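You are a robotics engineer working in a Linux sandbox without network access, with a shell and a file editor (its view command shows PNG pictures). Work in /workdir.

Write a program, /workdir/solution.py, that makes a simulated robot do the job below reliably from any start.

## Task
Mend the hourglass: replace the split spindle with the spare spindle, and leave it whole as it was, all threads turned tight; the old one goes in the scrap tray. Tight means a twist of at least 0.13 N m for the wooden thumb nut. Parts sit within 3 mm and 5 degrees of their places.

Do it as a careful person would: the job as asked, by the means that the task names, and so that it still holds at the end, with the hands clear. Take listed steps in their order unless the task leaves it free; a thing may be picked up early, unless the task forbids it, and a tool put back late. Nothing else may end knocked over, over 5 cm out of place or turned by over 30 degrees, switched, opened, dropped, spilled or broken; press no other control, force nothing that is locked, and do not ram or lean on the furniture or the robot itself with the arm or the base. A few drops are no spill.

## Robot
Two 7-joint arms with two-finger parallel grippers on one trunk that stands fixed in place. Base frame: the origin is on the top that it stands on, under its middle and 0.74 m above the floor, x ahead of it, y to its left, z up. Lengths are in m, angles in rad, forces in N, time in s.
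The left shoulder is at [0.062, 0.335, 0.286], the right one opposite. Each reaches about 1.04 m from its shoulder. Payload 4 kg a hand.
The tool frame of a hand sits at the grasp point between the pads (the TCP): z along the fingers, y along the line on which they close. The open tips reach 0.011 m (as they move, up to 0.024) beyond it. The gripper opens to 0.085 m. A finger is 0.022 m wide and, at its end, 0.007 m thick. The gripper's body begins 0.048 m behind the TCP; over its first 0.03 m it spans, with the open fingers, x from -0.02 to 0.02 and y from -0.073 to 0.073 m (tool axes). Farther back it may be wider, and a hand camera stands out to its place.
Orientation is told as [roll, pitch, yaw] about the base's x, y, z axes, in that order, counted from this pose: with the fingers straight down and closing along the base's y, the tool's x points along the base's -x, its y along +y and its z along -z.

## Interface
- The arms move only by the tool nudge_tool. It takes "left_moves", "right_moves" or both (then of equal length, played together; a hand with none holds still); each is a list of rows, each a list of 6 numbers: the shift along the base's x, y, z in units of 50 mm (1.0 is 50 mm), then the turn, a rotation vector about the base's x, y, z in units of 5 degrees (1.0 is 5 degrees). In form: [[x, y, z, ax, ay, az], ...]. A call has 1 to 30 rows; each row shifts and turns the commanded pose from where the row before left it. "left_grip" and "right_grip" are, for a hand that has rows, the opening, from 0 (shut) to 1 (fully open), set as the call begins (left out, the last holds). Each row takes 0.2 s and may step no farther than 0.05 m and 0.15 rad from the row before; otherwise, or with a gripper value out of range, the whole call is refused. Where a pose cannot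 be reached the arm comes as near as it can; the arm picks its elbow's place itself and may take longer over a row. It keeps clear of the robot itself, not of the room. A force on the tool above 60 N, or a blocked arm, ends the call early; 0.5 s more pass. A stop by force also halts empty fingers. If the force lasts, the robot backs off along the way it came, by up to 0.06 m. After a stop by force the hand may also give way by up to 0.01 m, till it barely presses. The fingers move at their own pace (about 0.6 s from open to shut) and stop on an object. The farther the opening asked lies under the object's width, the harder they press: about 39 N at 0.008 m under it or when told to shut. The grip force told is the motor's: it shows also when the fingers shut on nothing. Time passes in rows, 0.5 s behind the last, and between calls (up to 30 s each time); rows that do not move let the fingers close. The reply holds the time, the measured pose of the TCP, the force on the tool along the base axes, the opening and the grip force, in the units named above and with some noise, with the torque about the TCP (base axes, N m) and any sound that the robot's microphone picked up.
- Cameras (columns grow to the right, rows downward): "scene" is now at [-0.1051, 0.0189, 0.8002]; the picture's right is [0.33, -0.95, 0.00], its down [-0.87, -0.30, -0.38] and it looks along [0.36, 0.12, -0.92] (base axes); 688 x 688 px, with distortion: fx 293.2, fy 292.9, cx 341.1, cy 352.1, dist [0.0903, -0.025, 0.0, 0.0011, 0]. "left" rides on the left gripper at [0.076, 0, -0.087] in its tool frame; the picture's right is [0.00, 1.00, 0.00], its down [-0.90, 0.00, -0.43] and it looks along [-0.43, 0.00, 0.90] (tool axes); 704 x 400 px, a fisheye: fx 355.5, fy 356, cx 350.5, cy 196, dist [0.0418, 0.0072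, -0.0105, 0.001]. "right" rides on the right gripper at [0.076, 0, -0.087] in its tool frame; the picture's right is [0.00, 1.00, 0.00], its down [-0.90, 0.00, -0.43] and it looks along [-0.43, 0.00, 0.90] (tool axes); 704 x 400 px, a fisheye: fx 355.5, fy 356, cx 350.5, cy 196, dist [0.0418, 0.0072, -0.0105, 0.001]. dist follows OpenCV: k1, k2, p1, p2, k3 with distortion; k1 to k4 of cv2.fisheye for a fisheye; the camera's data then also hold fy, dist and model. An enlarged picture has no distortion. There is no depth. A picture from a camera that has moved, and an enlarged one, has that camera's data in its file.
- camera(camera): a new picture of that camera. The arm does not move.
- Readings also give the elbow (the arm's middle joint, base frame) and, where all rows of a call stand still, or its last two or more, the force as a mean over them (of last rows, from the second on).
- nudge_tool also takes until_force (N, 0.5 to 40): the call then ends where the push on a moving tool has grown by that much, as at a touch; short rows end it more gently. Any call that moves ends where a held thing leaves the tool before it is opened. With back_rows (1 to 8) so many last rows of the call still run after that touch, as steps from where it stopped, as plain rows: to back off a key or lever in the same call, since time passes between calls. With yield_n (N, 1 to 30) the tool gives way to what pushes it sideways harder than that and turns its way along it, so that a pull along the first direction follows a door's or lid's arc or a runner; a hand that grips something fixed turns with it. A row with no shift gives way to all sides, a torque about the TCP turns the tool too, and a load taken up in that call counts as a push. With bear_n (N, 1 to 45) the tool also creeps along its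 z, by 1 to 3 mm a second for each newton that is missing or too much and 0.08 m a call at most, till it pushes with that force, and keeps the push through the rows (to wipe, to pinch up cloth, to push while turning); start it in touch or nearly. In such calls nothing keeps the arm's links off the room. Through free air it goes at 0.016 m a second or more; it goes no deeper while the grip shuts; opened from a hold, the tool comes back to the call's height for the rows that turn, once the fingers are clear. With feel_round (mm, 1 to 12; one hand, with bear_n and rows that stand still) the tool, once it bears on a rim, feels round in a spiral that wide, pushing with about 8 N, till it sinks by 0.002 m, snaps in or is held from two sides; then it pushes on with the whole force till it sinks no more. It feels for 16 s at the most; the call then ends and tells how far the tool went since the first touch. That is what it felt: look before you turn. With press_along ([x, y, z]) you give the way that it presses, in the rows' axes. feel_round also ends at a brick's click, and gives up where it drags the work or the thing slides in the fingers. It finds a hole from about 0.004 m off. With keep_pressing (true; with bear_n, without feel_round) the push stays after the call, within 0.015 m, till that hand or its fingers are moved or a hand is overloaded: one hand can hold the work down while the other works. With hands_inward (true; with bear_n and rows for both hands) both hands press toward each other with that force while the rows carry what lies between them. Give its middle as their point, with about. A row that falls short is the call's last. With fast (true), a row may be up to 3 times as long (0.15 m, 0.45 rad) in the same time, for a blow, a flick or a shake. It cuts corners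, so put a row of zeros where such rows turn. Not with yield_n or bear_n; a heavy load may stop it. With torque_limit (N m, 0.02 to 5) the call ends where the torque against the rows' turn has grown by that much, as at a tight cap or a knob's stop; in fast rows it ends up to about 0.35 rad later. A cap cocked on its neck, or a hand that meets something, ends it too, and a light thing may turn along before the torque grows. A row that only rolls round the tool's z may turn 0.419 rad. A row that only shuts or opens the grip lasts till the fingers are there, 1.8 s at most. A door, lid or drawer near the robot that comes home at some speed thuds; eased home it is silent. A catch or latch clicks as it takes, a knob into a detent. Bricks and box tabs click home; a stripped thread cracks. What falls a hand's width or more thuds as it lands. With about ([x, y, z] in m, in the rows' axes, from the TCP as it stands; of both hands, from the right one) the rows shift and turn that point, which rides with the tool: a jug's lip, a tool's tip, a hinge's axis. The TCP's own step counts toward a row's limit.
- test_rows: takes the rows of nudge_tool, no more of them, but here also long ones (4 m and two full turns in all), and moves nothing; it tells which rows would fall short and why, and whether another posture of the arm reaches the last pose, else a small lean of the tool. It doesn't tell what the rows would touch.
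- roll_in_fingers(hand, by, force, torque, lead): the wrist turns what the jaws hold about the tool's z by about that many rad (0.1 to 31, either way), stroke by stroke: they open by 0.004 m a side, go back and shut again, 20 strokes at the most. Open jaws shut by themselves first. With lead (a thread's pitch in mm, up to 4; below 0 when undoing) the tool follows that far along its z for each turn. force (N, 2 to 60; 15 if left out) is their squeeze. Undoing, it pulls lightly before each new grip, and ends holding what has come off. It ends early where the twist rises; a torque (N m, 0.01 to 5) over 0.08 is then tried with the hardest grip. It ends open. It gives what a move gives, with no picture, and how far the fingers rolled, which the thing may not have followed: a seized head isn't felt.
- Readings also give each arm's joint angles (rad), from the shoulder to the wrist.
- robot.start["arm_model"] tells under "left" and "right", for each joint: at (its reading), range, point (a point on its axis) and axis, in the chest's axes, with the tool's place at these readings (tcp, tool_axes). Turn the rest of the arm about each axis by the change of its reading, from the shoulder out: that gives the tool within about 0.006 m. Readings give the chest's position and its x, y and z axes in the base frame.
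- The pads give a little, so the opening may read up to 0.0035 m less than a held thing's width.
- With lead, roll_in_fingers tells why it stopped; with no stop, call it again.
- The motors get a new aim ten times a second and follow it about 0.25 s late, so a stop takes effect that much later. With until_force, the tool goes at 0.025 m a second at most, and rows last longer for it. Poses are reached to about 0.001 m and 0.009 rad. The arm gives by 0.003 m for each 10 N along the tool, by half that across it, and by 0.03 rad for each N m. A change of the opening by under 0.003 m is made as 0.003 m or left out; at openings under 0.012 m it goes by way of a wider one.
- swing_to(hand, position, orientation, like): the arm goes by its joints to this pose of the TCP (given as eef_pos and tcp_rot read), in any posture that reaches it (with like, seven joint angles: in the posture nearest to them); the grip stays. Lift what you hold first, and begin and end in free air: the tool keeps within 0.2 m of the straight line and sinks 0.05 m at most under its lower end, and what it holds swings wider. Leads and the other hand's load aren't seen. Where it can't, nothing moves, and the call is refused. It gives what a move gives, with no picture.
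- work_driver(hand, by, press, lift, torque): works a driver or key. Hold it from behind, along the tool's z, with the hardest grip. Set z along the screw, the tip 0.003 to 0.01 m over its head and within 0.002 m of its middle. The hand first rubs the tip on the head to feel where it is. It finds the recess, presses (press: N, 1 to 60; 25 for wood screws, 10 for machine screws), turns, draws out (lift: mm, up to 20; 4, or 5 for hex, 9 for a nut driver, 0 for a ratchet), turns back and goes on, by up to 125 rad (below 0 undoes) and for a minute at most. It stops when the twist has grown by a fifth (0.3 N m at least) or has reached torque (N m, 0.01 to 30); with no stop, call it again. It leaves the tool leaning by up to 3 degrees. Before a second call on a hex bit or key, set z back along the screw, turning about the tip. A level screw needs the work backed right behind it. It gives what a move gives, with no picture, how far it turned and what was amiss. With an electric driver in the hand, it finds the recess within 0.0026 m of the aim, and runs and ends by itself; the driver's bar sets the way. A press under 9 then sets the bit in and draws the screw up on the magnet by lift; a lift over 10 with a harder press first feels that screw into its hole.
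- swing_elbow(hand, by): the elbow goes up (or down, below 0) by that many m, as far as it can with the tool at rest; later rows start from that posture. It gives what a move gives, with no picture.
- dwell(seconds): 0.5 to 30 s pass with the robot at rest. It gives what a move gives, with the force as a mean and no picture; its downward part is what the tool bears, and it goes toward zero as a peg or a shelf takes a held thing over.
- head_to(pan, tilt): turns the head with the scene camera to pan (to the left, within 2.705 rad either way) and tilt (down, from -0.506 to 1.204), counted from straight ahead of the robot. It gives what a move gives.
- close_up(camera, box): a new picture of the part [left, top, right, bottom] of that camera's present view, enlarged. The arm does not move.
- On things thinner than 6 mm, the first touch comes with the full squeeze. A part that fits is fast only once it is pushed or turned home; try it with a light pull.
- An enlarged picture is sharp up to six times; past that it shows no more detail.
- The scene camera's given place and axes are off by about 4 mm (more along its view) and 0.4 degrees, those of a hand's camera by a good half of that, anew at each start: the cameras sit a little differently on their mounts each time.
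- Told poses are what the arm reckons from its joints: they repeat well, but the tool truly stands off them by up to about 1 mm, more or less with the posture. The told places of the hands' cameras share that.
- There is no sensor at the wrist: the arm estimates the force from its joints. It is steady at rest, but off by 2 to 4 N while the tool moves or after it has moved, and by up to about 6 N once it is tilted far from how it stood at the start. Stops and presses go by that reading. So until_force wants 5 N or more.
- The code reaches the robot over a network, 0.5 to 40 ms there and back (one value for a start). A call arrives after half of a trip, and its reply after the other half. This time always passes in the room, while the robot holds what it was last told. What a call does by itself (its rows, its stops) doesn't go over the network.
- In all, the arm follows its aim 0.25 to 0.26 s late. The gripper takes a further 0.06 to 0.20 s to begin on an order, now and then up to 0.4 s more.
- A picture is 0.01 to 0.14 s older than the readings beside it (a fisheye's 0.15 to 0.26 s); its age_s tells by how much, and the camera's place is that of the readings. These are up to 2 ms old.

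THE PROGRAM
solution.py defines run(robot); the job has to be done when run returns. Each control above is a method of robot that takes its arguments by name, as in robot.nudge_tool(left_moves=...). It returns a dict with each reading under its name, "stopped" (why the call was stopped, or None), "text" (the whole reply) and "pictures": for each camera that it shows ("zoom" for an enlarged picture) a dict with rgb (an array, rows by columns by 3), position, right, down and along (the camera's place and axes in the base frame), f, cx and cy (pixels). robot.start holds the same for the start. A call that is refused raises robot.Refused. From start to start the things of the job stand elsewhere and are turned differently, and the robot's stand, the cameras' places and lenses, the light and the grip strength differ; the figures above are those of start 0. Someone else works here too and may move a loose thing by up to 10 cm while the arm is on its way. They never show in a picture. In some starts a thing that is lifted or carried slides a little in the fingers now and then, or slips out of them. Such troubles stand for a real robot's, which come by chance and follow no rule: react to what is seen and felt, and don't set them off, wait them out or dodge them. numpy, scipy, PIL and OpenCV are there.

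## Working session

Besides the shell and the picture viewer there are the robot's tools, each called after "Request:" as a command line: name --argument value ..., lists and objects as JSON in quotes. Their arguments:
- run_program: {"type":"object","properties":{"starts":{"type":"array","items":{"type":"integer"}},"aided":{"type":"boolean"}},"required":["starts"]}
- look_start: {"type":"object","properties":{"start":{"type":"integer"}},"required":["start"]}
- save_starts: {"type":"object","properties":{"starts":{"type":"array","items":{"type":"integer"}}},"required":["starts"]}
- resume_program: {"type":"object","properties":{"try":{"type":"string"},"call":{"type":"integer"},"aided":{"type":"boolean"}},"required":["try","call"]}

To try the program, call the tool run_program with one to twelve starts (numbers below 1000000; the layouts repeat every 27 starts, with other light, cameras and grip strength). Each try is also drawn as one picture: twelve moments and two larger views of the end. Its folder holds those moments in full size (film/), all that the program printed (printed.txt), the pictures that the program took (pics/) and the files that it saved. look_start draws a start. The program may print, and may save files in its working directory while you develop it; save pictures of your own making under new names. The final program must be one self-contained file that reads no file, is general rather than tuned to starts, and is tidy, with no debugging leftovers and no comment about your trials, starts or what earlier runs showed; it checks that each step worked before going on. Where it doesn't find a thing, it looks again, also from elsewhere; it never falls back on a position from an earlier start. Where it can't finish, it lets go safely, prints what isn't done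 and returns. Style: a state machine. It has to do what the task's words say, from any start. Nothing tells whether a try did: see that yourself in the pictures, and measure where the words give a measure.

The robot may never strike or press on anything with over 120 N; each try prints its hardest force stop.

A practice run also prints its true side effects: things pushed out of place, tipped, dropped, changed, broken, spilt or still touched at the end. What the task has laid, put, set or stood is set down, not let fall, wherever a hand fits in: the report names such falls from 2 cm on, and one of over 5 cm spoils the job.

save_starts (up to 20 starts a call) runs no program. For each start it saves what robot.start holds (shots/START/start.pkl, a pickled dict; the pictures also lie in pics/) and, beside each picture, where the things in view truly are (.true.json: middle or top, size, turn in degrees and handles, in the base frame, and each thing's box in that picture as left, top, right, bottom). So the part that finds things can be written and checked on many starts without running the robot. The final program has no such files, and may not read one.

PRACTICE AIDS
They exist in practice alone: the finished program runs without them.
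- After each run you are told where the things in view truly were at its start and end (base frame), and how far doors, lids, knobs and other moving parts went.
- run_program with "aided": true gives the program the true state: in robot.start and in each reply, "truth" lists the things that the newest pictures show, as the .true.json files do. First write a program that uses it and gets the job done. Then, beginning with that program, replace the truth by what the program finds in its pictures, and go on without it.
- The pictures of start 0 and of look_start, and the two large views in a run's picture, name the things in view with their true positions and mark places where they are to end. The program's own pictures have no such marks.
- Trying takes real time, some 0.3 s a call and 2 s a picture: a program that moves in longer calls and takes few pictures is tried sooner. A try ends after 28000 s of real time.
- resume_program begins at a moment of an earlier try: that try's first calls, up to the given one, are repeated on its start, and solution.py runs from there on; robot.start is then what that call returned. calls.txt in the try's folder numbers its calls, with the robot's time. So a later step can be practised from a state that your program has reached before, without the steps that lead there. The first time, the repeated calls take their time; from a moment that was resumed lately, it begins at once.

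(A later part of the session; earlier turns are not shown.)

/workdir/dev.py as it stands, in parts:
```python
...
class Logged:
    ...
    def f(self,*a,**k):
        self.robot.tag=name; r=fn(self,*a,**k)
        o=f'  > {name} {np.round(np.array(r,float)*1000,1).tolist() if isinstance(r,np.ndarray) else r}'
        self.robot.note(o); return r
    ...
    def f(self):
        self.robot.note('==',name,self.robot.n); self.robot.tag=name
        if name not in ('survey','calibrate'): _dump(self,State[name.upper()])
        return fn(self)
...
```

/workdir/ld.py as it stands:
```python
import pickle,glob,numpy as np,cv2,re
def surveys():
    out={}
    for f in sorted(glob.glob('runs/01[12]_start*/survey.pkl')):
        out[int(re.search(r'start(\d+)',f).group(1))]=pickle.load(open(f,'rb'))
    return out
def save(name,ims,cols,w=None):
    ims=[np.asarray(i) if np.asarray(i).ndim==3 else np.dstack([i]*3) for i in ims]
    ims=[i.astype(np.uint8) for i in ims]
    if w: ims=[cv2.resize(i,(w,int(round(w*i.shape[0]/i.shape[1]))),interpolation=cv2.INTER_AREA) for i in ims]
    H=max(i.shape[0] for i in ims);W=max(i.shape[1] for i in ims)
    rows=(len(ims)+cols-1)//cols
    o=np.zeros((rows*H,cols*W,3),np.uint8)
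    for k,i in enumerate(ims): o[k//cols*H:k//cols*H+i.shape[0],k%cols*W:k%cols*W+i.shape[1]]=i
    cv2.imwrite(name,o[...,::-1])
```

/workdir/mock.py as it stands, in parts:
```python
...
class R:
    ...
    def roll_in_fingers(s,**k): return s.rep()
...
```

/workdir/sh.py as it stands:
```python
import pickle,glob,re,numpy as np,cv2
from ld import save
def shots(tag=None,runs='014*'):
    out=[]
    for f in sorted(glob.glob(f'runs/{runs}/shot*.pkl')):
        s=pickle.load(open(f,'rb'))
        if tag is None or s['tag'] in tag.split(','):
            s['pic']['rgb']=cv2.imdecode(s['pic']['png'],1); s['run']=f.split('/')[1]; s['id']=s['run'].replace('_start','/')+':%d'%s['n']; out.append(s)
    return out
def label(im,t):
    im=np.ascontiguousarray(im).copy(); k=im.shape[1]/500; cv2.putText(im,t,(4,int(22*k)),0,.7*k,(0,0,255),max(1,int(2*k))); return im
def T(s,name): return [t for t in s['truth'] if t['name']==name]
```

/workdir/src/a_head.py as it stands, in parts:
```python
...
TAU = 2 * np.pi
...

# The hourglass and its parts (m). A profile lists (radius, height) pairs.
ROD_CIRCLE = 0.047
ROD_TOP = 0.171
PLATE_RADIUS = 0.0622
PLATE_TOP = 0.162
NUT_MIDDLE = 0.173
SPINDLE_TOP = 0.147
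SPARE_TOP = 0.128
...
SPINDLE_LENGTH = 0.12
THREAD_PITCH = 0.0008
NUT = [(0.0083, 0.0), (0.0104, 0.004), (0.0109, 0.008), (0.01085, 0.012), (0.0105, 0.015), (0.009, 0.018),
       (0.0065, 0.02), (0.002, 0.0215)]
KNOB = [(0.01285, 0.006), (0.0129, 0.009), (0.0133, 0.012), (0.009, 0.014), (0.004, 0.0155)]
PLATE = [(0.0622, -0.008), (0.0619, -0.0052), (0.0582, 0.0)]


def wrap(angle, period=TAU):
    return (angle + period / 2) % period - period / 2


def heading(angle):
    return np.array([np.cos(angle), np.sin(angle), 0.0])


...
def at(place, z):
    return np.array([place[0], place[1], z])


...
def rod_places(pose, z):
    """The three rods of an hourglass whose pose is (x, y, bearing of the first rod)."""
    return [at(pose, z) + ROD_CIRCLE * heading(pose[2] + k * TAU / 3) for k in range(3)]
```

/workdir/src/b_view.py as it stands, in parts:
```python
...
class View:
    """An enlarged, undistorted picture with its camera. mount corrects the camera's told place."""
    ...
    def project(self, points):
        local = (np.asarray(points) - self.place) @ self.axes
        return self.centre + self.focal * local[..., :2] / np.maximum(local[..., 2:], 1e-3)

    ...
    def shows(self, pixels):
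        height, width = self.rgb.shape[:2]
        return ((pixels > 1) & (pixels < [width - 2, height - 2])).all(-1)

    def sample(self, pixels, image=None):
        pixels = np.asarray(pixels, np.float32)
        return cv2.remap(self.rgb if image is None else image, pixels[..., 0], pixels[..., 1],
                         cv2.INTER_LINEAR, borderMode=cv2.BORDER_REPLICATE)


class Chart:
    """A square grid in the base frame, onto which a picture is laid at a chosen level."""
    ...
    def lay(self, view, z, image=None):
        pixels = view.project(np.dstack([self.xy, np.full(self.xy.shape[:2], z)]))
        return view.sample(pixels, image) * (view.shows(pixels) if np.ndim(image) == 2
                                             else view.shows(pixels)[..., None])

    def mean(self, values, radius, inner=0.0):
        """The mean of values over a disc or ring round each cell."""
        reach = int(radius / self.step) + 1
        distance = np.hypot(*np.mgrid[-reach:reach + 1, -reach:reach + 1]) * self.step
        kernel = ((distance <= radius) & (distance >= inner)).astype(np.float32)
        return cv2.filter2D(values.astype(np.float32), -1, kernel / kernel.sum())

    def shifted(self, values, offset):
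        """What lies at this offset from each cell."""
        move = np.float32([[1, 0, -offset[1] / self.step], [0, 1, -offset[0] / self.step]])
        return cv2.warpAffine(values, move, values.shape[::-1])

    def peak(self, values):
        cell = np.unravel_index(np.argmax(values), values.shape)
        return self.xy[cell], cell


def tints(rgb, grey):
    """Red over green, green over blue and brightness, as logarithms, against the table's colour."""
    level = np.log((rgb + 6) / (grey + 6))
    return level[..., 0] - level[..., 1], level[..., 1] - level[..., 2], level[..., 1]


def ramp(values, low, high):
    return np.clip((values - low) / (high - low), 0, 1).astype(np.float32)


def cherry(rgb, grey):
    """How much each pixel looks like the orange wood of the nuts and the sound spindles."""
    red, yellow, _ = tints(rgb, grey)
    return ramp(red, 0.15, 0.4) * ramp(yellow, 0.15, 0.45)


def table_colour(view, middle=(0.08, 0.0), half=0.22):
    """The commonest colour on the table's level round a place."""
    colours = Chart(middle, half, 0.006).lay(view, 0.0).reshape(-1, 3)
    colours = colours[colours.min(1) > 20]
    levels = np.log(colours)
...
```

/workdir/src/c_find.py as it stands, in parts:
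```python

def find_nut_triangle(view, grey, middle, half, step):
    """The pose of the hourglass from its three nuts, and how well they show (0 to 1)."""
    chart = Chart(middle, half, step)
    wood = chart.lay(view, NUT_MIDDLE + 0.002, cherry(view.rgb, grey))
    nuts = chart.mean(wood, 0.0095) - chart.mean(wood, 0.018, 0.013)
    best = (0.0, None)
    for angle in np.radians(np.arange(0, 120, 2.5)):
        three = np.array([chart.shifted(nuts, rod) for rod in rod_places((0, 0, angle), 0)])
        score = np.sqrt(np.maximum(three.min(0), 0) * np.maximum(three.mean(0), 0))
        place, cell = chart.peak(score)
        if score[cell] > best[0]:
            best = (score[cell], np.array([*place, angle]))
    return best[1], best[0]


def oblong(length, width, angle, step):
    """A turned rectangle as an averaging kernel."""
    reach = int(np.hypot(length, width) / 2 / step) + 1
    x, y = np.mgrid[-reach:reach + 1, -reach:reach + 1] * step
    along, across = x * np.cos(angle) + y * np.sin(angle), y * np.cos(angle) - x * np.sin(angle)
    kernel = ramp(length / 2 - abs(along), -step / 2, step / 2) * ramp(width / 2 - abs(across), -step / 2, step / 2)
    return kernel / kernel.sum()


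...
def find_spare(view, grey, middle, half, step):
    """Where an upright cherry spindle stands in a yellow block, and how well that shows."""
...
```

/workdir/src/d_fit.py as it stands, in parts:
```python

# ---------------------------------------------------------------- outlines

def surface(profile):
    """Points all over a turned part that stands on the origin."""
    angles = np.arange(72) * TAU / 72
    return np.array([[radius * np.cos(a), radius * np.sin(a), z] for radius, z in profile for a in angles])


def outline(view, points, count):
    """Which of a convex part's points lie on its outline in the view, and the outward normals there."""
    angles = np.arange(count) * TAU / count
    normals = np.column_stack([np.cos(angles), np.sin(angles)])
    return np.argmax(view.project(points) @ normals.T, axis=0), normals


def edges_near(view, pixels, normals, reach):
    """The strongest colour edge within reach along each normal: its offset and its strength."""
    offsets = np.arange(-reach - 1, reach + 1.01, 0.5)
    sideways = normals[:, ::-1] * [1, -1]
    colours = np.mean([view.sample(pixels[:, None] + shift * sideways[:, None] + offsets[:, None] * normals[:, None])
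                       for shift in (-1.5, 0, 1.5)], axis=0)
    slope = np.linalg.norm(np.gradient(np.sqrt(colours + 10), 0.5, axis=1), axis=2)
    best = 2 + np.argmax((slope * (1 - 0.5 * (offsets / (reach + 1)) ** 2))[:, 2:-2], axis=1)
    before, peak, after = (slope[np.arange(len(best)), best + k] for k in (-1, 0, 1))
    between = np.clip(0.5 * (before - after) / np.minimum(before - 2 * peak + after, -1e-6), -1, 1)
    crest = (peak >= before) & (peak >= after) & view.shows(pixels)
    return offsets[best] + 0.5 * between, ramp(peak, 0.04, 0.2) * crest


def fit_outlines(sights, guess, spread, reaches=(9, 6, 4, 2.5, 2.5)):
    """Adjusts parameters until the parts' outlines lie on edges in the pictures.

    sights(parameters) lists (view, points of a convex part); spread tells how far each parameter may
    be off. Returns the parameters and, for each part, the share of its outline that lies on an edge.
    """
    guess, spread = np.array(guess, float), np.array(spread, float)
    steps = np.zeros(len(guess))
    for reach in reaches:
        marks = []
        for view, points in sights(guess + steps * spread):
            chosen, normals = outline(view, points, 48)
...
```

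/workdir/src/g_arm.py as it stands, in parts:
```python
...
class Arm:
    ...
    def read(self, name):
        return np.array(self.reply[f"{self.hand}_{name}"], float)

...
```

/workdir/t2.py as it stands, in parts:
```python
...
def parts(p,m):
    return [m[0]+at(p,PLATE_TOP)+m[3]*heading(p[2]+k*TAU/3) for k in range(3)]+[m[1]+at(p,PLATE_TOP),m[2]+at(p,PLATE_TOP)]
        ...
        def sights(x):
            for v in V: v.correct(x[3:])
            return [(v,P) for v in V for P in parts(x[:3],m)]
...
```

View /workdir/pics/a.png

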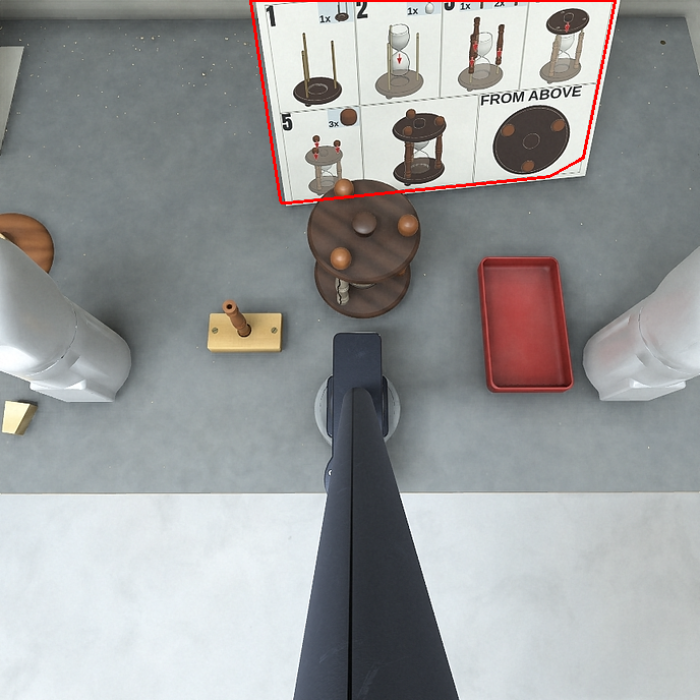

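```bash
cd /workdir
cat > v1.py <<'E'
import glob
exec(''.join(open(f).read() for f in sorted(glob.glob('src/[a-f]_*.py'))))
from sh import *
NP=surface(NUT)
for s in shots('see_nut'):
    v=View(s['pic'],s['mount']); P=s['place']
    c=min((t['centre'] for t in T(s,'wooden thumb nut')),key=lambda c:np.hypot(c[0]-P[0],c[1]-P[1])); z=PLATE_TOP if c[2]>.1 else 0
    foot=at(c,z); chart=Chart(foot,.03,.0007); wood=chart.lay(v,z+.013,cherry(v.rgb,s['grey']))
    sc=chart.mean(wood,.0095)-chart.mean(wood,.017,.013); pl,cell=chart.peak(sc)
    p2,sh=fit_outlines(lambda p:[(v,NP+at(p,z))],pl,[.003]*2,(14,9,6,4,3))
    px=v.project(foot+[0,0,.015]).astype(int); r,y,b=tints(v.rgb[px[1]-15:px[1]+15,px[0]-15:px[0]+15].mean((0,1)),s['grey'])
    print(s['id'],z,'sc %.2f sh %.2f'%(sc[cell],sh[0]),np.round((pl-c[:2])*1e3,1),np.round((p2-c[:2])*1e3,1),'tint %.2f %.2f %.2f'%(r,y,b),s['grey'].round())
E
python3 v1.py | awk 'NR%2==1 || /0:44|14:117|15:81/'
```

```text
014/0:44 0.162 sc 0.62 sh 0.21 [-2.7  2.2] [-2.7  1.7] tint 0.39 0.32 -0.75 [156. 165. 168.]
014/11:75 0 sc 0.72 sh 0.77 [ 0.8 -0.6] [ 0.1 -0.1] tint 0.34 0.22 -0.35 [131. 136. 140.]
014/11:111 0 sc 0.56 sh 0.88 [0.8 0.8] [ 0.3 -0.6] tint 0.39 0.27 -0.81 [131. 136. 140.]
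014/11:148 0 sc 0.70 sh 0.79 [0.8 0.1] [-0.   0.5] tint 0.34 0.22 -0.31 [131. 136. 140.]
014/14:76 0 sc 0.67 sh 0.75 [-2.7 -1.3] [-0.6 -1. ] tint 0.34 0.25 -0.30 [118. 121. 127.]
014/14:112 0 sc 0.63 sh 0.83 [0.1 0.1] [-0.3 -1. ] tint 0.33 0.24 -0.25 [118. 121. 127.]
014/14:117 0.162 sc 0.48 sh 0.31 [ 1.5 -4.8] [ 0.6 -3.2] tint 0.32 0.20 -0.29 [118. 121. 127.]
014/15:44 0.162 sc 0.51 sh 0.65 [ 0.1 -3.4] [0.5 0.1] tint 0.36 0.27 -0.49 [133. 134. 133.]
014/15:81 0.162 sc 0.54 sh 0.23 [ 2.2 -4.1] [ 1. -1.] tint 0.32 0.23 -0.22 [133. 134. 133.]
014/20:44 0.162 sc 0.58 sh 0.75 [-0.6 -1.3] [-0.4  0.1] tint 0.38 0.29 -0.58 [137. 144. 143.]
014/20:76 0 sc 0.53 sh 0.69 [0.1 0.1] [-0.3 -0.1] tint 0.37 0.30 -0.51 [137. 144. 143.]
014/20:112 0 sc 0.65 sh 0.88 [-0.6  0.8] [-0.1  0.5] tint 0.30 0.20 -0.23 [137. 144. 143.]
014/20:148 0 sc 0.59 sh 0.73 [-2.   0.8] [-0.4  0.7] tint 0.34 0.21 -0.44 [137. 144. 143.]
014/20:299 0.162 sc 0.45 sh 0.33 [ 7.8 12. ] [ 8.  11.9] tint 0.23 0.23 -0.66 [137. 144. 143.]
014/20:345 0 sc 0.64 sh 0.88 [-0.6  0.8] [-0.1  0.3] tint 0.29 0.20 -0.16 [137. 144. 143.]
014/20:388 0.162 sc 0.60 sh 0.77 [-1.3 -1.3] [-0.1 -0.4] tint 0.38 0.31 -0.40 [137. 144. 143.]
014/20:407 0.162 sc 0.57 sh 0.50 [10.6  9.9] [10.6 10.3] tint 0.21 0.35 -0.63 [137. 144. 143.]
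014/20:443 0.162 sc 0.68 sh 0.48 [-0.6  0.8] [ 1.  -0.1] tint 0.27 0.19 0.06 [137. 144. 143.]
014/23:44 0.162 sc 0.65 sh 0.79 [-0.6 -2. ] [-0.4 -0.6] tint 0.28 0.23 0.44 [97. 93. 93.]
014/23:81 0.162 sc 0.65 sh 0.79 [ 0.1 -2.7] [-0.9 -1.1] tint 0.26 0.17 0.28 [97. 93. 93.]
014/23:117 0.162 sc 0.70 sh 0.83 [ 1.5 -1.3] [-0.1 -0.7] tint 0.28 0.22 0.32 [97. 93. 93.]
014/26:44 0.162 sc 0.70 sh 0.71 [ 0.8 -2. ] [ 0.6 -0.4] tint 0.30 0.22 0.13 [102. 102. 101.]
```

```bash
cd /workdir; cat > v2.py <<'E'
import glob
exec(''.join(open(f).read() for f in sorted(glob.glob('src/[a-f]_*.py'))))
from sh import *
ims=[]
def crop(s,v,p,half,pts=()):
    c=v.project(p); k=v.focal/np.linalg.norm(p-v.place)*half
    M=np.float32([[100/k,0,100-c[0]*100/k],[0,100/k,100-c[1]*100/k]]); im=cv2.warpAffine(s['pic']['rgb'],M,(200,200),flags=cv2.INTER_CUBIC)
    for q in pts:
        u=(v.project(q)-c)*100/k+100; cv2.circle(im,tuple(int(round(x)) for x in u),1,(0,255,255),-1)
    return im
def tp(s,name='hourglass base'):
    t=T(s,name)[0]; return np.array([*t['centre'][:2],np.radians(t['yaw']-90)])
if __name__=='__main__':
  for s in shots('see_rods')[::3]+shots('see_bare_top')[::4]:
    v=View(s['pic'],s['mount']); g=tp(s)
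    for r in rod_places(g,ROD_TOP): ims.append(crop(s,v,r-[0,0,.008],.018,surface([(.0025,0)])[::9]+r))
  for s in shots('see_spare'):
    v=View(s['pic'],s['mount']); c=at(T(s,'spare spindle')[0]['centre'],SPARE_TOP); ims.append(crop(s,v,c-[0,0,.005],.018,surface([(.007,0)])[::9]+c))
  for s in shots('see_held_spindle')[::2]:
    v=View(s['pic'],s['mount']); A=Rotation.from_euler('xyz',s['rot']).as_matrix()@np.diag([-1.,1,-1]); c=s['place']+A@[0,0,.112 if s['gap']>0 and s['n']>200 and T(s,'spare spindle') and T(s,'spare spindle')[0]['centre'][2]>.2 else .129]
    ims.append(crop(s,v,c,.025,surface([(.007,0)])[::9]+c))
  for s in shots('see_bare_top')[1::2]:
    v=View(s['pic'],s['mount']); g=tp(s,'hourglass top')
    if s['place'][2]<.1:
      for r in rod_places(g,.015): ims.append(crop(s,v,r,.012,surface([(.0038,0)])[::9]+r))
  save('pics/a.png',ims,9,170)
E
python3 v2.py
```

```text
(no output)
```

View /workdir/pics/a.png

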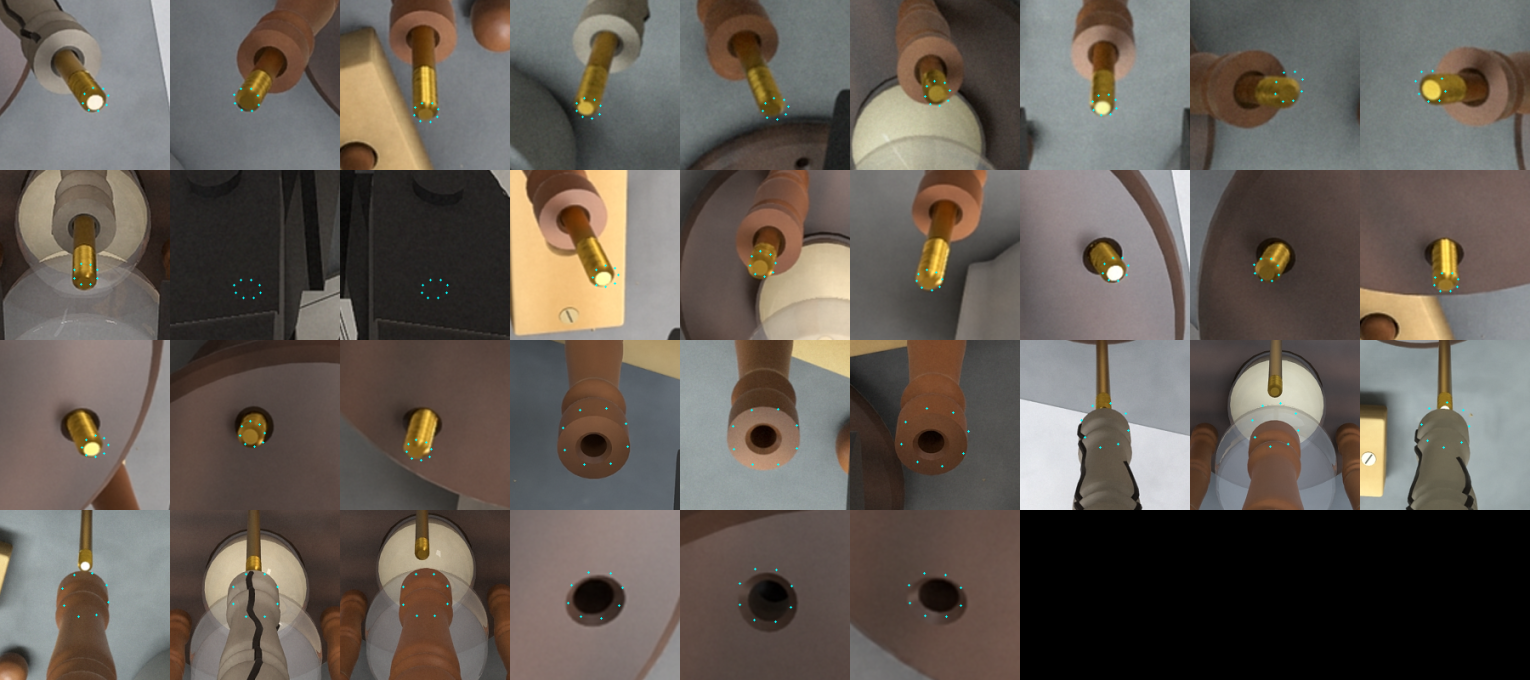

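```bash
cd /workdir; cp -r src src_v1; python3 - <<'E'
p='src/a_head.py'; s=open(p).read()
a=s.index('NUT = [(0.0083'); b=s.index('\n\ndef wrap')
s=s[:a]+s[b:]
s=s.replace("# The hourglass and its parts (m). A profile lists (radius, height) pairs.","# The sizes of the things, and heights over the table (m).")
s=s.replace("PLATE_TOP = 0.162\n","PLATE_TOP = 0.162\nPLATE_THICKNESS = 0.015\n")
s=s.replace("THREAD_PITCH = 0.0008\n\n\n\n","THREAD_PITCH = 0.0008\n\n\n")
open(p,'w').write(s)
p='src/b_view.py'; s=open(p).read()
s=s.replace('''    return ramp(red, 0.15, 0.4) * ramp(yellow, 0.15, 0.45)
''','''    return ramp(red, 0.15, 0.4) * ramp(yellow, 0.15, 0.45)


def brass(rgb, grey):
    red, yellow, _ = tints(rgb, grey)
    return ramp(yellow - red, 0.3, 0.6) * ramp(yellow, 0.4, 0.7)
''')
open(p,'w').write(s)
p='src/c_find.py'; s=open(p).read()
a=s.index('def find_nut_triangle'); b=s.index('def oblong')
s=s[:a]+'''def nut_marks(view, grey, chart, foot):
    """How well each cell looks like the place of a nut that stands at this height."""
    wood = chart.lay(view, foot + 0.013, cherry(view.rgb, grey))
    return chart.mean(wood, 0.0095) - chart.mean(wood, 0.018, 0.013)


def rod_marks(view, grey, chart):
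    """How well each cell looks like the place of a bare rod's end."""
    metal = brass(view.rgb, grey)
    shaft = np.mean([chart.lay(view, ROD_TOP - depth, metal) for depth in (0.002, 0.007)], axis=0)
    return chart.mean(shaft, 0.0025) - chart.mean(shaft, 0.009, 0.006) \\
        - 0.5 * chart.mean(chart.lay(view, ROD_TOP + 0.01, metal), 0.0025)


def find_hourglass(view, grey, guess, half, step, nuts=(0, 1, 2)):
    """The pose of the hourglass from these nuts and the other rods' ends, and how well they show (0 to 1)."""
    chart = Chart(guess, half, step)
    nut_map, rod_map = nut_marks(view, grey, chart, PLATE_TOP), rod_marks(view, grey, chart)
    best = (0.0, np.array(guess))
    for angle in guess[2] + np.radians(np.arange(-60, 60, 2.0)):
        three = np.array([chart.shifted(nut_map if k in nuts else rod_map, rod)
                          for k, rod in enumerate(rod_places((0, 0, angle), 0))])
        score = np.sqrt(np.maximum(three.min(0), 0) * np.maximum(three.mean(0), 0))
        place, cell = chart.peak(score)
        if score[cell] > best[0]:
            best = (score[cell], np.array([*place, angle]))
    return best[1], best[0]


'''+s[b:]
open(p,'w').write(s)
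open('src/d_fit.py','w').write('''

# ---------------------------------------------------------------- outlines

class Shape:
    """Points all over a convex turned part, from (radius, height) pairs.

    With stem, the first pair is no end of the part: it only tells which way the part goes on.
    """

    def __init__(self, *profile, stem=False):
        self.points = np.array([at(radius * heading(a), z) for radius, z in profile for a in np.arange(72) * TAU / 72])
        self.stem = 72 * stem

    def outline(self, view, origin):
        """The points that lie on the part's outline in a view, and the outward normals there."""
        normals = np.array([heading(a)[:2] for a in np.arange(48) * TAU / 48])
        chosen = np.argmax(view.project(origin + self.points) @ normals.T, axis=0)
        return self.points[chosen[chosen >= self.stem]], normals[chosen >= self.stem]


NUT = Shape((0.0083, 0.0), (0.0104, 0.004), (0.0109, 0.008), (0.01085, 0.012), (0.0105, 0.015), (0.009, 0.018),
            (0.0065, 0.02), (0.002, 0.0215))
KNOB = Shape((0.01285, 0.006), (0.0129, 0.009), (0.0133, 0.012), (0.009, 0.014), (0.004, 0.0155))
PLATE = Shape((0.0622, -0.008), (0.0619, -0.0052), (0.0582, 0.0))
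COUNTERSINK = Shape((0.0039, 0.0))
BORE = Shape((0.0029, -0.001))
ROD_END = Shape((0.0025, -0.012), (0.0025, -0.0007), (0.0017, 0.0), stem=True)
SPINDLE_HEAD = Shape((0.007, 0.0))
SPINDLE_FOOT = Shape((0.007, 0.02), (0.007, 0.0), stem=True)


def edge_strength(view, pixels, normals):
    """How plainly a colour edge runs across each normal (0 to 1)."""
    down, right = np.gradient(np.sqrt(cv2.GaussianBlur(view.rgb, (0, 0), 1.5) + 10), axis=(0, 1))
    products = np.dstack([(right * right).sum(2), (right * down).sum(2), (down * down).sum(2)])
    xx, xy, yy = np.moveaxis(view.sample(pixels, products), -1, 0)
    across = xx * normals[:, 0] ** 2 + 2 * xy * normals[:, 0] * normals[:, 1] + yy * normals[:, 1] ** 2
    return ramp(np.sqrt(abs(across)) - np.sqrt(abs(xx + yy - across)), 0.01, 0.16) * view.shows(pixels)


def edges_near(view, pixels, normals, reach):
    """The strongest colour edge within reach along each normal: its offset and its strength."""
    offsets = np.arange(-reach - 1, reach + 1.01, 0.5)
    sideways = normals[:, ::-1] * [1, -1]
    colours = np.mean([view.sample(pixels[:, None] + shift * sideways[:, None] + offsets[:, None] * normals[:, None])
                       for shift in (-1.5, 0, 1.5)], axis=0)
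    slope = np.linalg.norm(np.gradient(np.sqrt(colours + 10), 0.5, axis=1), axis=2)
    best = 2 + np.argmax((slope * (1 - 0.5 * (offsets / (reach + 1)) ** 2))[:, 2:-2], axis=1)
    before, peak, after = (slope[np.arange(len(best)), best + k] for k in (-1, 0, 1))
    between = np.clip(0.5 * (before - after) / np.minimum(before - 2 * peak + after, -1e-6), -1, 1)
    crest = (peak >= before) & (peak >= after) & view.shows(pixels)
    return offsets[best] + 0.5 * between, ramp(peak, 0.04, 0.2) * crest


def fit_outlines(sights, guess, spread, reaches=(5, 3.5, 2.5, 2.5)):
    """Adjusts parameters until the parts' outlines lie on edges in the pictures.

    sights(parameters) lists (view, shape, its origin); spread tells how far each parameter may be off.
    Returns the parameters and, for each part, the share of its outline that lies on an edge.
    """
    guess, spread = np.array(guess, float), np.array(spread, float)
    steps = np.zeros(len(guess))
    for reach in reaches:
        marks = []
        for view, shape, origin in sights(guess + steps * spread):
            points, normals = shape.outline(view, origin)
            pixels = view.project(origin + points)
            offsets, weights = edges_near(view, pixels, normals, reach)
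            marks.append((points, normals, (pixels * normals).sum(1) + offsets, weights))

        def misses(steps):
            return [(view.project(origin + points) * normals).sum(1) - edge
                    for (view, _, origin), (points, normals, edge, _) in zip(sights(guess + steps * spread), marks)]

        weights = np.concatenate([mark[3] for mark in marks])
        steps = least_squares(lambda steps: np.concatenate([np.concatenate(misses(steps)) * weights / 2, steps / 2]),
                              steps, loss="cauchy", f_scale=0.12 * reach, max_nfev=8).x
    shares = [np.mean((abs(miss) < 2) & (mark[3] > 0.2)) for miss, mark in zip(misses(steps), marks)]
    return guess + steps * spread, np.array(shares)


def match_outlines(view, parts, guess, spans):
    """Searches a grid of parameters, this far round a guess, for the best outlines, and then fits them.

    parts(parameters) lists (shape, its origin).
    """
    guess, spans = np.array(guess, float), np.array(spans, float)
    outlines = [shape.outline(view, origin) for shape, origin in parts(guess)]

    def pixels(values):
        return np.vstack([view.project(origin + points) for (_, origin), (points, _) in zip(parts(values), outlines)])

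    slopes = np.array([(pixels(guess + change) - pixels(guess - change)) / 2 for change in np.diag(spans)])
    counts = np.clip(np.linalg.norm(slopes, axis=2).max(1) / 2.5, 1, 14 if len(guess) > 2 else 60).astype(int)
    grid = np.array(list(itertools.product(*[np.linspace(-1, 1, 2 * count + 1) for count in counts])))
    strength = edge_strength(view, pixels(guess) + np.tensordot(grid, slopes, 1), np.vstack([n for _, n in outlines]))
    best = guess + spans * grid[np.argmax(strength.mean(1) * (1 - 0.1 * (grid ** 2).mean(1)))]
    return fit_outlines(lambda values: [(view, *part) for part in parts(values)], best, spans)


def rod_parts(pose, nuts):
    """What shows on each rod: its nut or its bare end."""
    return [(NUT, at(rod, PLATE_TOP)) if k in nuts else (ROD_END, rod) for k, rod in enumerate(rod_places(pose, ROD_TOP))]


def top_parts(pose, z):
    return [(PLATE, at(pose, z)), (KNOB, at(pose, z))]


def hole_parts(pose, z):
    return [(shape, hole) for hole in rod_places(pose, z) for shape in (COUNTERSINK, BORE)]
''')
E
cat > v3.py <<'E'
from v2 import *
import time,sys
rng=np.random.default_rng(0); f=lambda x:np.round(np.array(x)*1e3,1).tolist()
what=sys.argv[1]
if 'n' in what:
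  for s in shots('see_nut'):
    v=View(s['pic'],s['mount']); P=s['place']
    c=min((t['centre'] for t in T(s,'wooden thumb nut')),key=lambda c:np.hypot(c[0]-P[0],c[1]-P[1])); z=PLATE_TOP if c[2]>.1 else 0
    if c[2]>.18: continue
    chart=Chart(c,.03,.0007); sc=nut_marks(v,s['grey'],chart,z); pl,cell=chart.peak(sc)
    p,sh=match_outlines(v,lambda p:[(NUT,at(p,z))],pl,[.007]*2)
    print(s['id'],'%.2f %.2f'%(sc[cell],sh[0]),f(p-c[:2]),end=' | ')
if 'r' in what:
  for s in shots('see_rods,see_bare_top,see_rod_end'):
    if s['place'][2]<.1: continue
    v=View(s['pic'],s['mount']); g=tp(s); t0=time.time()
    nuts=[k for k,r in enumerate(rod_places(g,0)) if any(np.hypot(*(r[:2]-t['centre'][:2]))<.01 for t in T(s,'wooden thumb nut'))]
    p,sc=find_hourglass(v,s['grey'],g+[.01,-.02,.3],.12,.001,nuts)
    q,sh=match_outlines(v,lambda p:rod_parts(p,nuts),p,[.004,.004,.06])
    z,_=fit_outlines(lambda u:[(v,a,b+[0,0,u[3]]) for a,b in rod_parts(u,nuts)],[*q,0],[.003,.003,.05,.003])
    print(s['id'],s['tag'][4:],nuts,'%.2f'%sc,f((p-g)*[1,1,.047]),f((q-g)*[1,1,.047]),sh.round(2),'z',f(z[3]),'%.1fs'%(time.time()-t0))
E
python3 v3.py nr
```

```text
014/0:44 0.64 0.69 [0.9, -0.3] | 014/11:44 0.68 0.85 [0.2, -0.5] | 014/11:75 0.72 0.79 [0.0, -0.1] | 014/11:80 0.69 0.88 [-0.2, -0.6] | 014/11:111 0.56 0.83 [0.3, -0.6] | 014/11:116 0.69 0.73 [0.1, 0.1] | 014/11:148 0.70 0.77 [-0.0, 0.4] | 014/14:44 0.54 0.77 [0.4, -0.4] | 014/14:76 0.67 0.83 [-0.6, -1.0] | 014/14:81 0.60 0.81 [-0.6, -1.1] | 014/14:112 0.63 0.83 [-0.2, -1.0] | 014/14:117 0.50 0.75 [0.3, -1.1] | 014/15:44 0.52 0.77 [0.5, 0.1] | 014/15:76 0.52 0.88 [0.8, -0.4] | 014/15:81 0.56 0.67 [1.0, -0.3] | 014/20:44 0.58 0.75 [-0.3, 0.1] | 014/20:76 0.53 0.73 [-0.3, -0.1] | 014/20:81 0.66 0.77 [-0.8, -0.1] | 014/20:112 0.65 0.73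 [-0.1, 0.5] | 014/20:117 0.53 0.69 [0.0, -0.5] | 014/20:148 0.59 0.75 [-0.5, 0.7] | 014/20:289 0.58 0.75 [-0.4, 1.0] | 014/20:335 0.60 0.60 [-0.1, 0.3] | 014/20:345 0.64 0.73 [-0.0, 0.3] | 014/20:388 0.60 0.75 [-0.1, -0.4] | 014/20:398 0.52 0.65 [-0.4, 0.1] | 014/20:443 0.68 0.48 [1.0, -0.1] | 014/23:44 0.65 0.69 [-0.4, -0.7] | 014/23:76 0.59 0.83 [-0.4, -1.0] | 014/23:81 0.65 0.77 [-0.9, -1.1] | 014/23:112 0.49 0.88 [-0.7, -1.1] | 014/23:117 0.70 0.75 [-0.0, -0.8] | 014/23:149 0.62 0.71 [-0.5, -0.9] | 014/26:44 0.70 0.71 [0.6, -0.4] | 014/11:158 bare_top [] 0.79 [0.0, 1.0, 1.0] [-0.0, 0.0, -0.1] [0.56 0.84 0.71] z -1.0 0.2s
014/11:178 rods [] 0.68 [0.0, 1.0, 1.0] [-0.2, 0.1, 0.1] [0.64 0.48 0.88] z -0.9 0.2s
014/11:183 rods [] 0.67 [0.0, 1.0, -0.7] [-0.4, 0.1, -0.4] [1.   0.2  0.52] z -0.9 0.2s
014/11:212 rods [] 0.00 [51.0, -36.0, -26.9] [50.2, -36.2, -28.6] [0.   1.   0.54] z -0.3 0.2s
014/20:158 bare_top [] 0.78 [-1.0, 1.0, -0.7] [-0.6, 0.9, -0.3] [0.67 0.96 0.36] z 0.9 0.2s
014/20:178 rods [] 0.70 [0.0, 0.0, -0.7] [-0.2, 0.3, -0.0] [0.54 0.56 0.88] z -1.0 0.2s
014/20:184 rods [] 0.60 [2.0, 0.0, -0.7] [1.8, 1.0, -0.5] [0.44 0.73 0.4 ] z -0.9 0.2s
014/20:213 rods [] 0.65 [0.0, -1.0, -0.7] [0.1, -1.0, -0.0] [0.56 0.2  0.76] z -1.3 0.2s
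014/20:242 rods [] 0.67 [0.0, 0.0, -0.7] [-0.5, 0.5, -0.7] [0.58 0.92 0.24] z -1.7 0.2s
014/20:247 rods [] 0.72 [-1.0, 0.0, -0.7] [-0.6, 0.5, -0.3] [0.83 0.56 0.69] z -0.9 0.2s
014/20:274 bare_top [] 0.78 [-1.0, 0.0, -0.7] [-1.0, 0.5, -0.2] [0.44 0.42 0.65] z 0.4 0.2s
014/20:284 rod_end [] 0.70 [-1.0, 0.0, -0.7] [-1.0, -0.2, -0.3] [0.8  0.88 0.5 ] z -0.0 0.2s
014/20:340 rod_end [0] 0.67 [0.0, 0.0, 1.0] [-0.5, 0.8, -0.4] [0.42 0.72 0.72] z -0.3 0.2s
014/20:393 rod_end [0, 1] 0.50 [1.0, 2.0, -0.7] [0.1, 0.8, -0.6] [0.44 0.48 0.52] z -1.0 0.2s
014/23:159 bare_top [] 0.75 [-1.0, 0.0, -0.7] [-0.4, 0.2, -0.2] [0.58 0.64 0.8 ] z 0.4 0.2s
014/23:178 rods [] 0.70 [-1.0, -1.0, -0.7] [-0.6, -0.4, -0.2] [0.62 0.68 0.88] z -0.5 0.2s
014/23:184 rods [] 0.00 [20.0, -58.0, -30.2] [20.0, -57.3, -31.0] [0.   0.92 0.54] z 0.8 0.2s
014/23:213 rods [] 0.00 [65.0, -57.0, 14.1] [64.9, -56.7, 14.1] [0.   0.92 0.  ] z -0.4 0.2s
014/23:242 rods [] 0.00 [23.0, -57.0, -28.6] [22.7, -57.4, -28.7] [0.   0.92 0.56] z 0.3 0.2s
014/23:248 rods [] 0.66 [-1.0, -1.0, 1.0] [-0.6, -0.1, 0.3] [0.92 0.68 0.84] z -0.5 0.2s
014/23:275 bare_top [] 0.75 [-1.0, 0.0, -0.7] [-0.4, -0.2, -0.2] [0.58 0.6  0.92] z 0.4 0.2s
014/23:285 rod_end [] 0.63 [0.0, 0.0, -0.7] [-1.1, 0.0, -0.2] [0.52 0.48 0.67] z 0.1 0.2s
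```

```bash
cd /workdir; sed -i 's/ROD_END = Shape((0.0025, -0.012), (0.0025, -0.0007), (0.0017, 0.0), stem=True)/ROD_END = Shape((0.0025, -0.012), (0.0025, -0.0013), (0.0017, -0.0005), stem=True)/' src/d_fit.py
cat >> src/c_find.py <<'E'


def find_split(view, grey, pose):
    """Which spindle is the grey one, and by how much the next is warmer in colour."""
    red, yellow, _ = tints(view.rgb, grey)
    rim = np.array([0.0058 * heading(angle) for angle in np.arange(24) * TAU / 24])
    warmth = [np.median(view.sample(view.project(head + rim)[None], red)) for head in rod_places(pose, SPINDLE_TOP)]
    return int(np.argmin(warmth)), np.diff(np.sort(warmth))[0]


def find_lying_top(view, grey, middle, half):
    """Where a dark brown disc of the top's size lies on the table, and how well that shows."""
    red, _, bright = tints(view.rgb, grey)
    chart = Chart(middle, half, 0.002)
    wood = chart.lay(view, PLATE_THICKNESS, ramp(red, 0.04, 0.12) * ramp(-red, -0.6, -0.45))
    score = chart.mean(wood, PLATE_RADIUS - 0.004) - chart.mean(wood, PLATE_RADIUS + 0.014, PLATE_RADIUS + 0.006)
    place, cell = chart.peak(score)
    return place, score[cell]
E
sed -i 's/    red, yellow, _ = tints(view.rgb, grey)\n    rim/XX/' src/c_find.py
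cat > v4.py <<'E'
from v2 import *
f=lambda x:np.round(np.array(x)*1e3,1).tolist()
for s in shots('see_rods'):
    if 'split spindle' not in [t['name'] for t in s['truth']] or T(s,'split spindle')[0]['centre'][2]<.05: continue
    v=View(s['pic'],s['mount']); g=tp(s); print(s['id'],'split',find_split(v,s['grey'],g))
for s in shots('see_spare'):
    v=View(s['pic'],s['mount']); c=np.array(T(s,'spare spindle')[0]['centre'][:2])
    p,sc=find_spare(v,s['grey'],c,.05,.001)
    parts=lambda p,z=0:[(S,at(p,SPARE_TOP+z)) for S in (SPINDLE_HEAD,COUNTERSINK,BORE)]
    q,sh=match_outlines(v,parts,p,[.008]*2)
    z,_=fit_outlines(lambda u:[(v,*a) for a in parts(u,u[2])],[*q,0],[.003]*3)
    print(s['id'],'spare %.2f'%sc,f(p-c),f(q-c),sh.round(2),f(z[2]))
for s in shots('see_held_spindle'):
    sp=T(s,'spare spindle'); 
    if not sp or sp[0]['centre'][2]<.2: continue
    v=View(s['pic'],s['mount']); c=np.array(sp[0]['centre'])-[0,0,.06]; P=s['place']; g=tp(s); r=rod_places(g,ROD_TOP)[0]
    q,sh=match_outlines(v,lambda p:[(SPINDLE_FOOT,at(p,P[2]-.112))],P[:2],[.006]*2)
    e,s2=match_outlines(v,lambda p:[(ROD_END,at(p,ROD_TOP))],r[:2],[.004]*2)
    print(s['id'],'foot',f(q-c[:2]),'vs tcp',f(q-P[:2]),sh.round(2),'rod',f(e-r[:2]),s2.round(2))
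for s in shots('see_bare_top,see_held_top'):
    v=View(s['pic'],s['mount']); g=tp(s,'hourglass top'); P=s['place']; held=s['tag']=='see_held_top'
    z=P[2]-.0265 if held else (.015 if P[2]<.1 else PLATE_TOP); o=''
    if z==.015: p,sc=find_lying_top(v,s['grey'],g,.05); o='lying %.2f %s'%(sc,f(p-g[:2]))
    q,sh=match_outlines(v,lambda p:top_parts(p,z)[:2-held],g[:2]+.004,[.012]*2)
    y,s2=match_outlines(v,lambda a:hole_parts([*q,a[0]],z),[g[2]+.3],[.5])
    u,s3=fit_outlines(lambda p:[(v,*a) for a in top_parts(p,z)[:2-held]+hole_parts(p,z)],[*q,*y],[.002,.002,.03])
    print(s['id'],s['tag'][4:],'z%.3f'%z,o,f(q-g[:2]),sh.round(2),'yaw %.1f'%np.degrees(y[0]-g[2]),f(u[:2]-g[:2]),'%.1f'%np.degrees(u[2]-g[2]),s3.round(1))
E
python3 v4.py
```

```text
014/11:178 split (0, np.float32(0.29860374))
014/11:183 split (0, np.float32(0.15078032))
014/20:178 split (0, np.float32(0.26502973))
014/20:184 split (0, np.float32(0.21115796))
014/23:178 split (0, np.float32(0.2827897))
014/23:184 split (2, np.float32(0.0031677112))
014/11:217 spare 0.68 [-4.0, -2.0] [-2.6, -0.3] [0.   0.62 0.67] -5.9
014/20:218 spare 0.67 [-5.0, -2.0] [-0.4, 0.5] [0.08 0.48 0.44] 4.0
014/23:218 spare 0.68 [4.0, -1.0] [-1.3, 1.0] [0.15 0.58 0.56] -7.1
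014/11:226 foot [-3.1, -0.4] vs tcp [-5.5, -1.0] [0.65] rod [-3.2, -1.2] [0.96]
014/11:233 foot [-3.1, -0.9] vs tcp [-5.1, -1.2] [0.83] rod [0.6, -0.3] [0.56]
014/20:228 foot [0.2, 0.5] vs tcp [0.0, 1.2] [0.74] rod [0.2, -0.3] [0.64]
014/20:234 foot [-0.0, 0.9] vs tcp [-0.4, 1.1] [0.61] rod [0.6, -4.2] [0.64]
014/23:228 foot [-1.0, -0.3] vs tcp [1.3, -1.2] [0.65] rod [-0.9, 0.8] [0.96]
014/23:234 foot [-0.3, -0.2] vs tcp [1.2, -1.0] [0.74] rod [-1.4, -3.3] [0.71]
014/11:158 bare_top z0.162  [-0.3, -0.4] [0.73 0.77] yaw -0.0 [-0.5, -0.5] 0.1 [0.8 0.7 0.8 0.2 0.5 0.5 0.8 0.6]
014/11:167 held_top z0.162  [0.6, -0.4] [0.75] yaw 0.0 [0.5, -0.7] -0.1 [0.5 0.9 0.3 0.6 0.3 0.8 0.5]
014/11:170 held_top z0.192  [0.2, 0.3] [0.79] yaw -0.1 [0.2, 0.0] -0.1 [0.7 0.8 0.5 0.8 0.6 0.8 0.8]
014/20:158 bare_top z0.162  [0.1, 0.6] [0.71 0.75] yaw -0.1 [0.1, 0.5] -0.1 [0.7 0.8 0.8 0.6 0.6 0.5 0.8 0.3]
014/20:167 held_top z0.162  [-1.4, -5.6] [0.5] yaw -3.8 [-1.6, -5.5] -3.8 [0.6 0.3 0.5 0.6 0.5 0.2 0.5]
014/20:170 held_top z0.192  [0.0, 0.0] [0.52] yaw -3.0 [-0.1, 0.1] -2.9 [0.5 0.2 0.2 0.3 0.4 0.2 0.3]
014/20:252 bare_top z0.015 lying 0.17 [-6.0, -0.0] [-0.1, 0.7] [0.85 0.67] yaw -0.7 [-0.1, 0.7] -0.7 [0.8 0.7 0.8 0.7 0.7 0.6 0.9 0.6]
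014/20:262 held_top z0.208  [-0.9, 1.1] [0.73] yaw -2.2 [-1.1, 1.1] -1.1 [0.6 0.3 0.5 0.6 0.3 0.9 0.9]
014/20:268 held_top z0.190  [-0.8, 0.6] [0.75] yaw -2.1 [-0.9, 0.5] -0.9 [0.7 0.3 0.4 0.6 0.4 0.8 0.6]
014/20:274 bare_top z0.162  [-0.5, -0.0] [0.73 0.65] yaw -0.2 [-0.5, -0.2] -0.2 [0.8 0.7 0.8 0.3 0.6 0.5 0.9 0.4]
014/23:159 bare_top z0.162  [-0.6, -0.2] [0.92 0.67] yaw -0.4 [-0.7, -0.3] -0.4 [0.8 0.7 0.8 0.5 0.9 0.2 0.5 0.6]
014/23:167 held_top z0.162  [-0.8, -0.1] [0.58] yaw -0.5 [-0.9, -0.2] -0.5 [0.7 0.8 0.6 0.7 0.3 0.2 0.2]
014/23:170 held_top z0.192  [-0.6, -0.4] [0.67] yaw -0.3 [-0.7, -0.5] -0.4 [0.6 0.9 0.8 0.9 0.5 0.2 0.2]
014/23:253 bare_top z0.015 lying 0.19 [-8.0, 0.0] [-0.1, -1.0] [0.73 0.69] yaw -0.1 [-0.1, -1.0] -0.0 [0.8 0.7 0.9 0.7 0.9 0.9 0.6 0.7]
014/23:262 held_top z0.208  [-0.2, -0.3] [0.65] yaw 0.4 [-0.2, -0.3] 0.4 [0.6 0.8 0.5 0.8 0.6 0.3 0.2]
014/23:269 held_top z0.190  [-0.3, -0.5] [0.58] yaw 0.4 [-0.4, -0.4] 0.4 [0.6 0.9 0.4 0.8 0.7 0.3 0.2]
014/23:275 bare_top z0.162  [-0.8, -0.5] [0.73 0.69] yaw -0.3 [-0.9, -0.6] -0.4 [0.8 0.7 0.9 0.4 0.8 0.4 0.5 0.5]
```

```bash
cd /workdir; cat > v5.py <<'E'
from v2 import *
ims=[]
def big(s,v,p,half,rings):
    c=v.project(p); k=v.focal/np.linalg.norm(p-v.place)*half; N=200
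    M=np.float32([[N/k,0,N-c[0]*N/k],[0,N/k,N-c[1]*N/k]]); im=cv2.warpAffine(np.clip(s['pic']['rgb']*1.5,0,255).astype(np.uint8),M,(2*N,2*N),flags=cv2.INTER_CUBIC)
    for q in rings:
        for u in (v.project(q)-c)*N/k+N: cv2.circle(im,tuple(int(round(x)) for x in u),1,(0,255,255),-1)
    return label(im,s['id'])
for s in shots('see_spare'):
    v=View(s['pic'],s['mount']); c=np.array(T(s,'spare spindle')[0]['centre'][:2]); print(s['cam'],s['mount'].round(4))
    rs=lambda u:[(Shape((u[2],0)),at(u,SPARE_TOP)),(Shape((u[3],0)),at(u,SPARE_TOP)),(Shape((u[4],0)),at(u,SPARE_TOP-u[5]))]
    ims.append(big(s,v,at(c,SPARE_TOP),.013,[Shape((r,z)).points[::3]+at(c,SPARE_TOP) for r,z in((.007,0),(.0039,0),(.0029,-.001))]))
s=[s for s in shots('see_held_spindle','014_start11')][1]; v=View(s['pic'],s['mount']); c=np.array(T(s,'spare spindle')[0]['centre'])-[0,0,.06]
ims.append(big(s,v,c,.02,[Shape((.007,0)).points[::3]+c,Shape((.0025,0)).points[::6]+rod_places(tp(s),ROD_TOP)[0]]))
save('pics/a.png',ims,4)
E
python3 v5.py
```

```text
left [ 0.0008 -0.0001  0.0041 -0.0002  0.0012 -0.0015]
right [0.0019 0.0004 0.0036 0.0025 0.0021 0.0005]
left [ 0.0011  0.001  -0.0018  0.0055 -0.0044  0.0181]
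```

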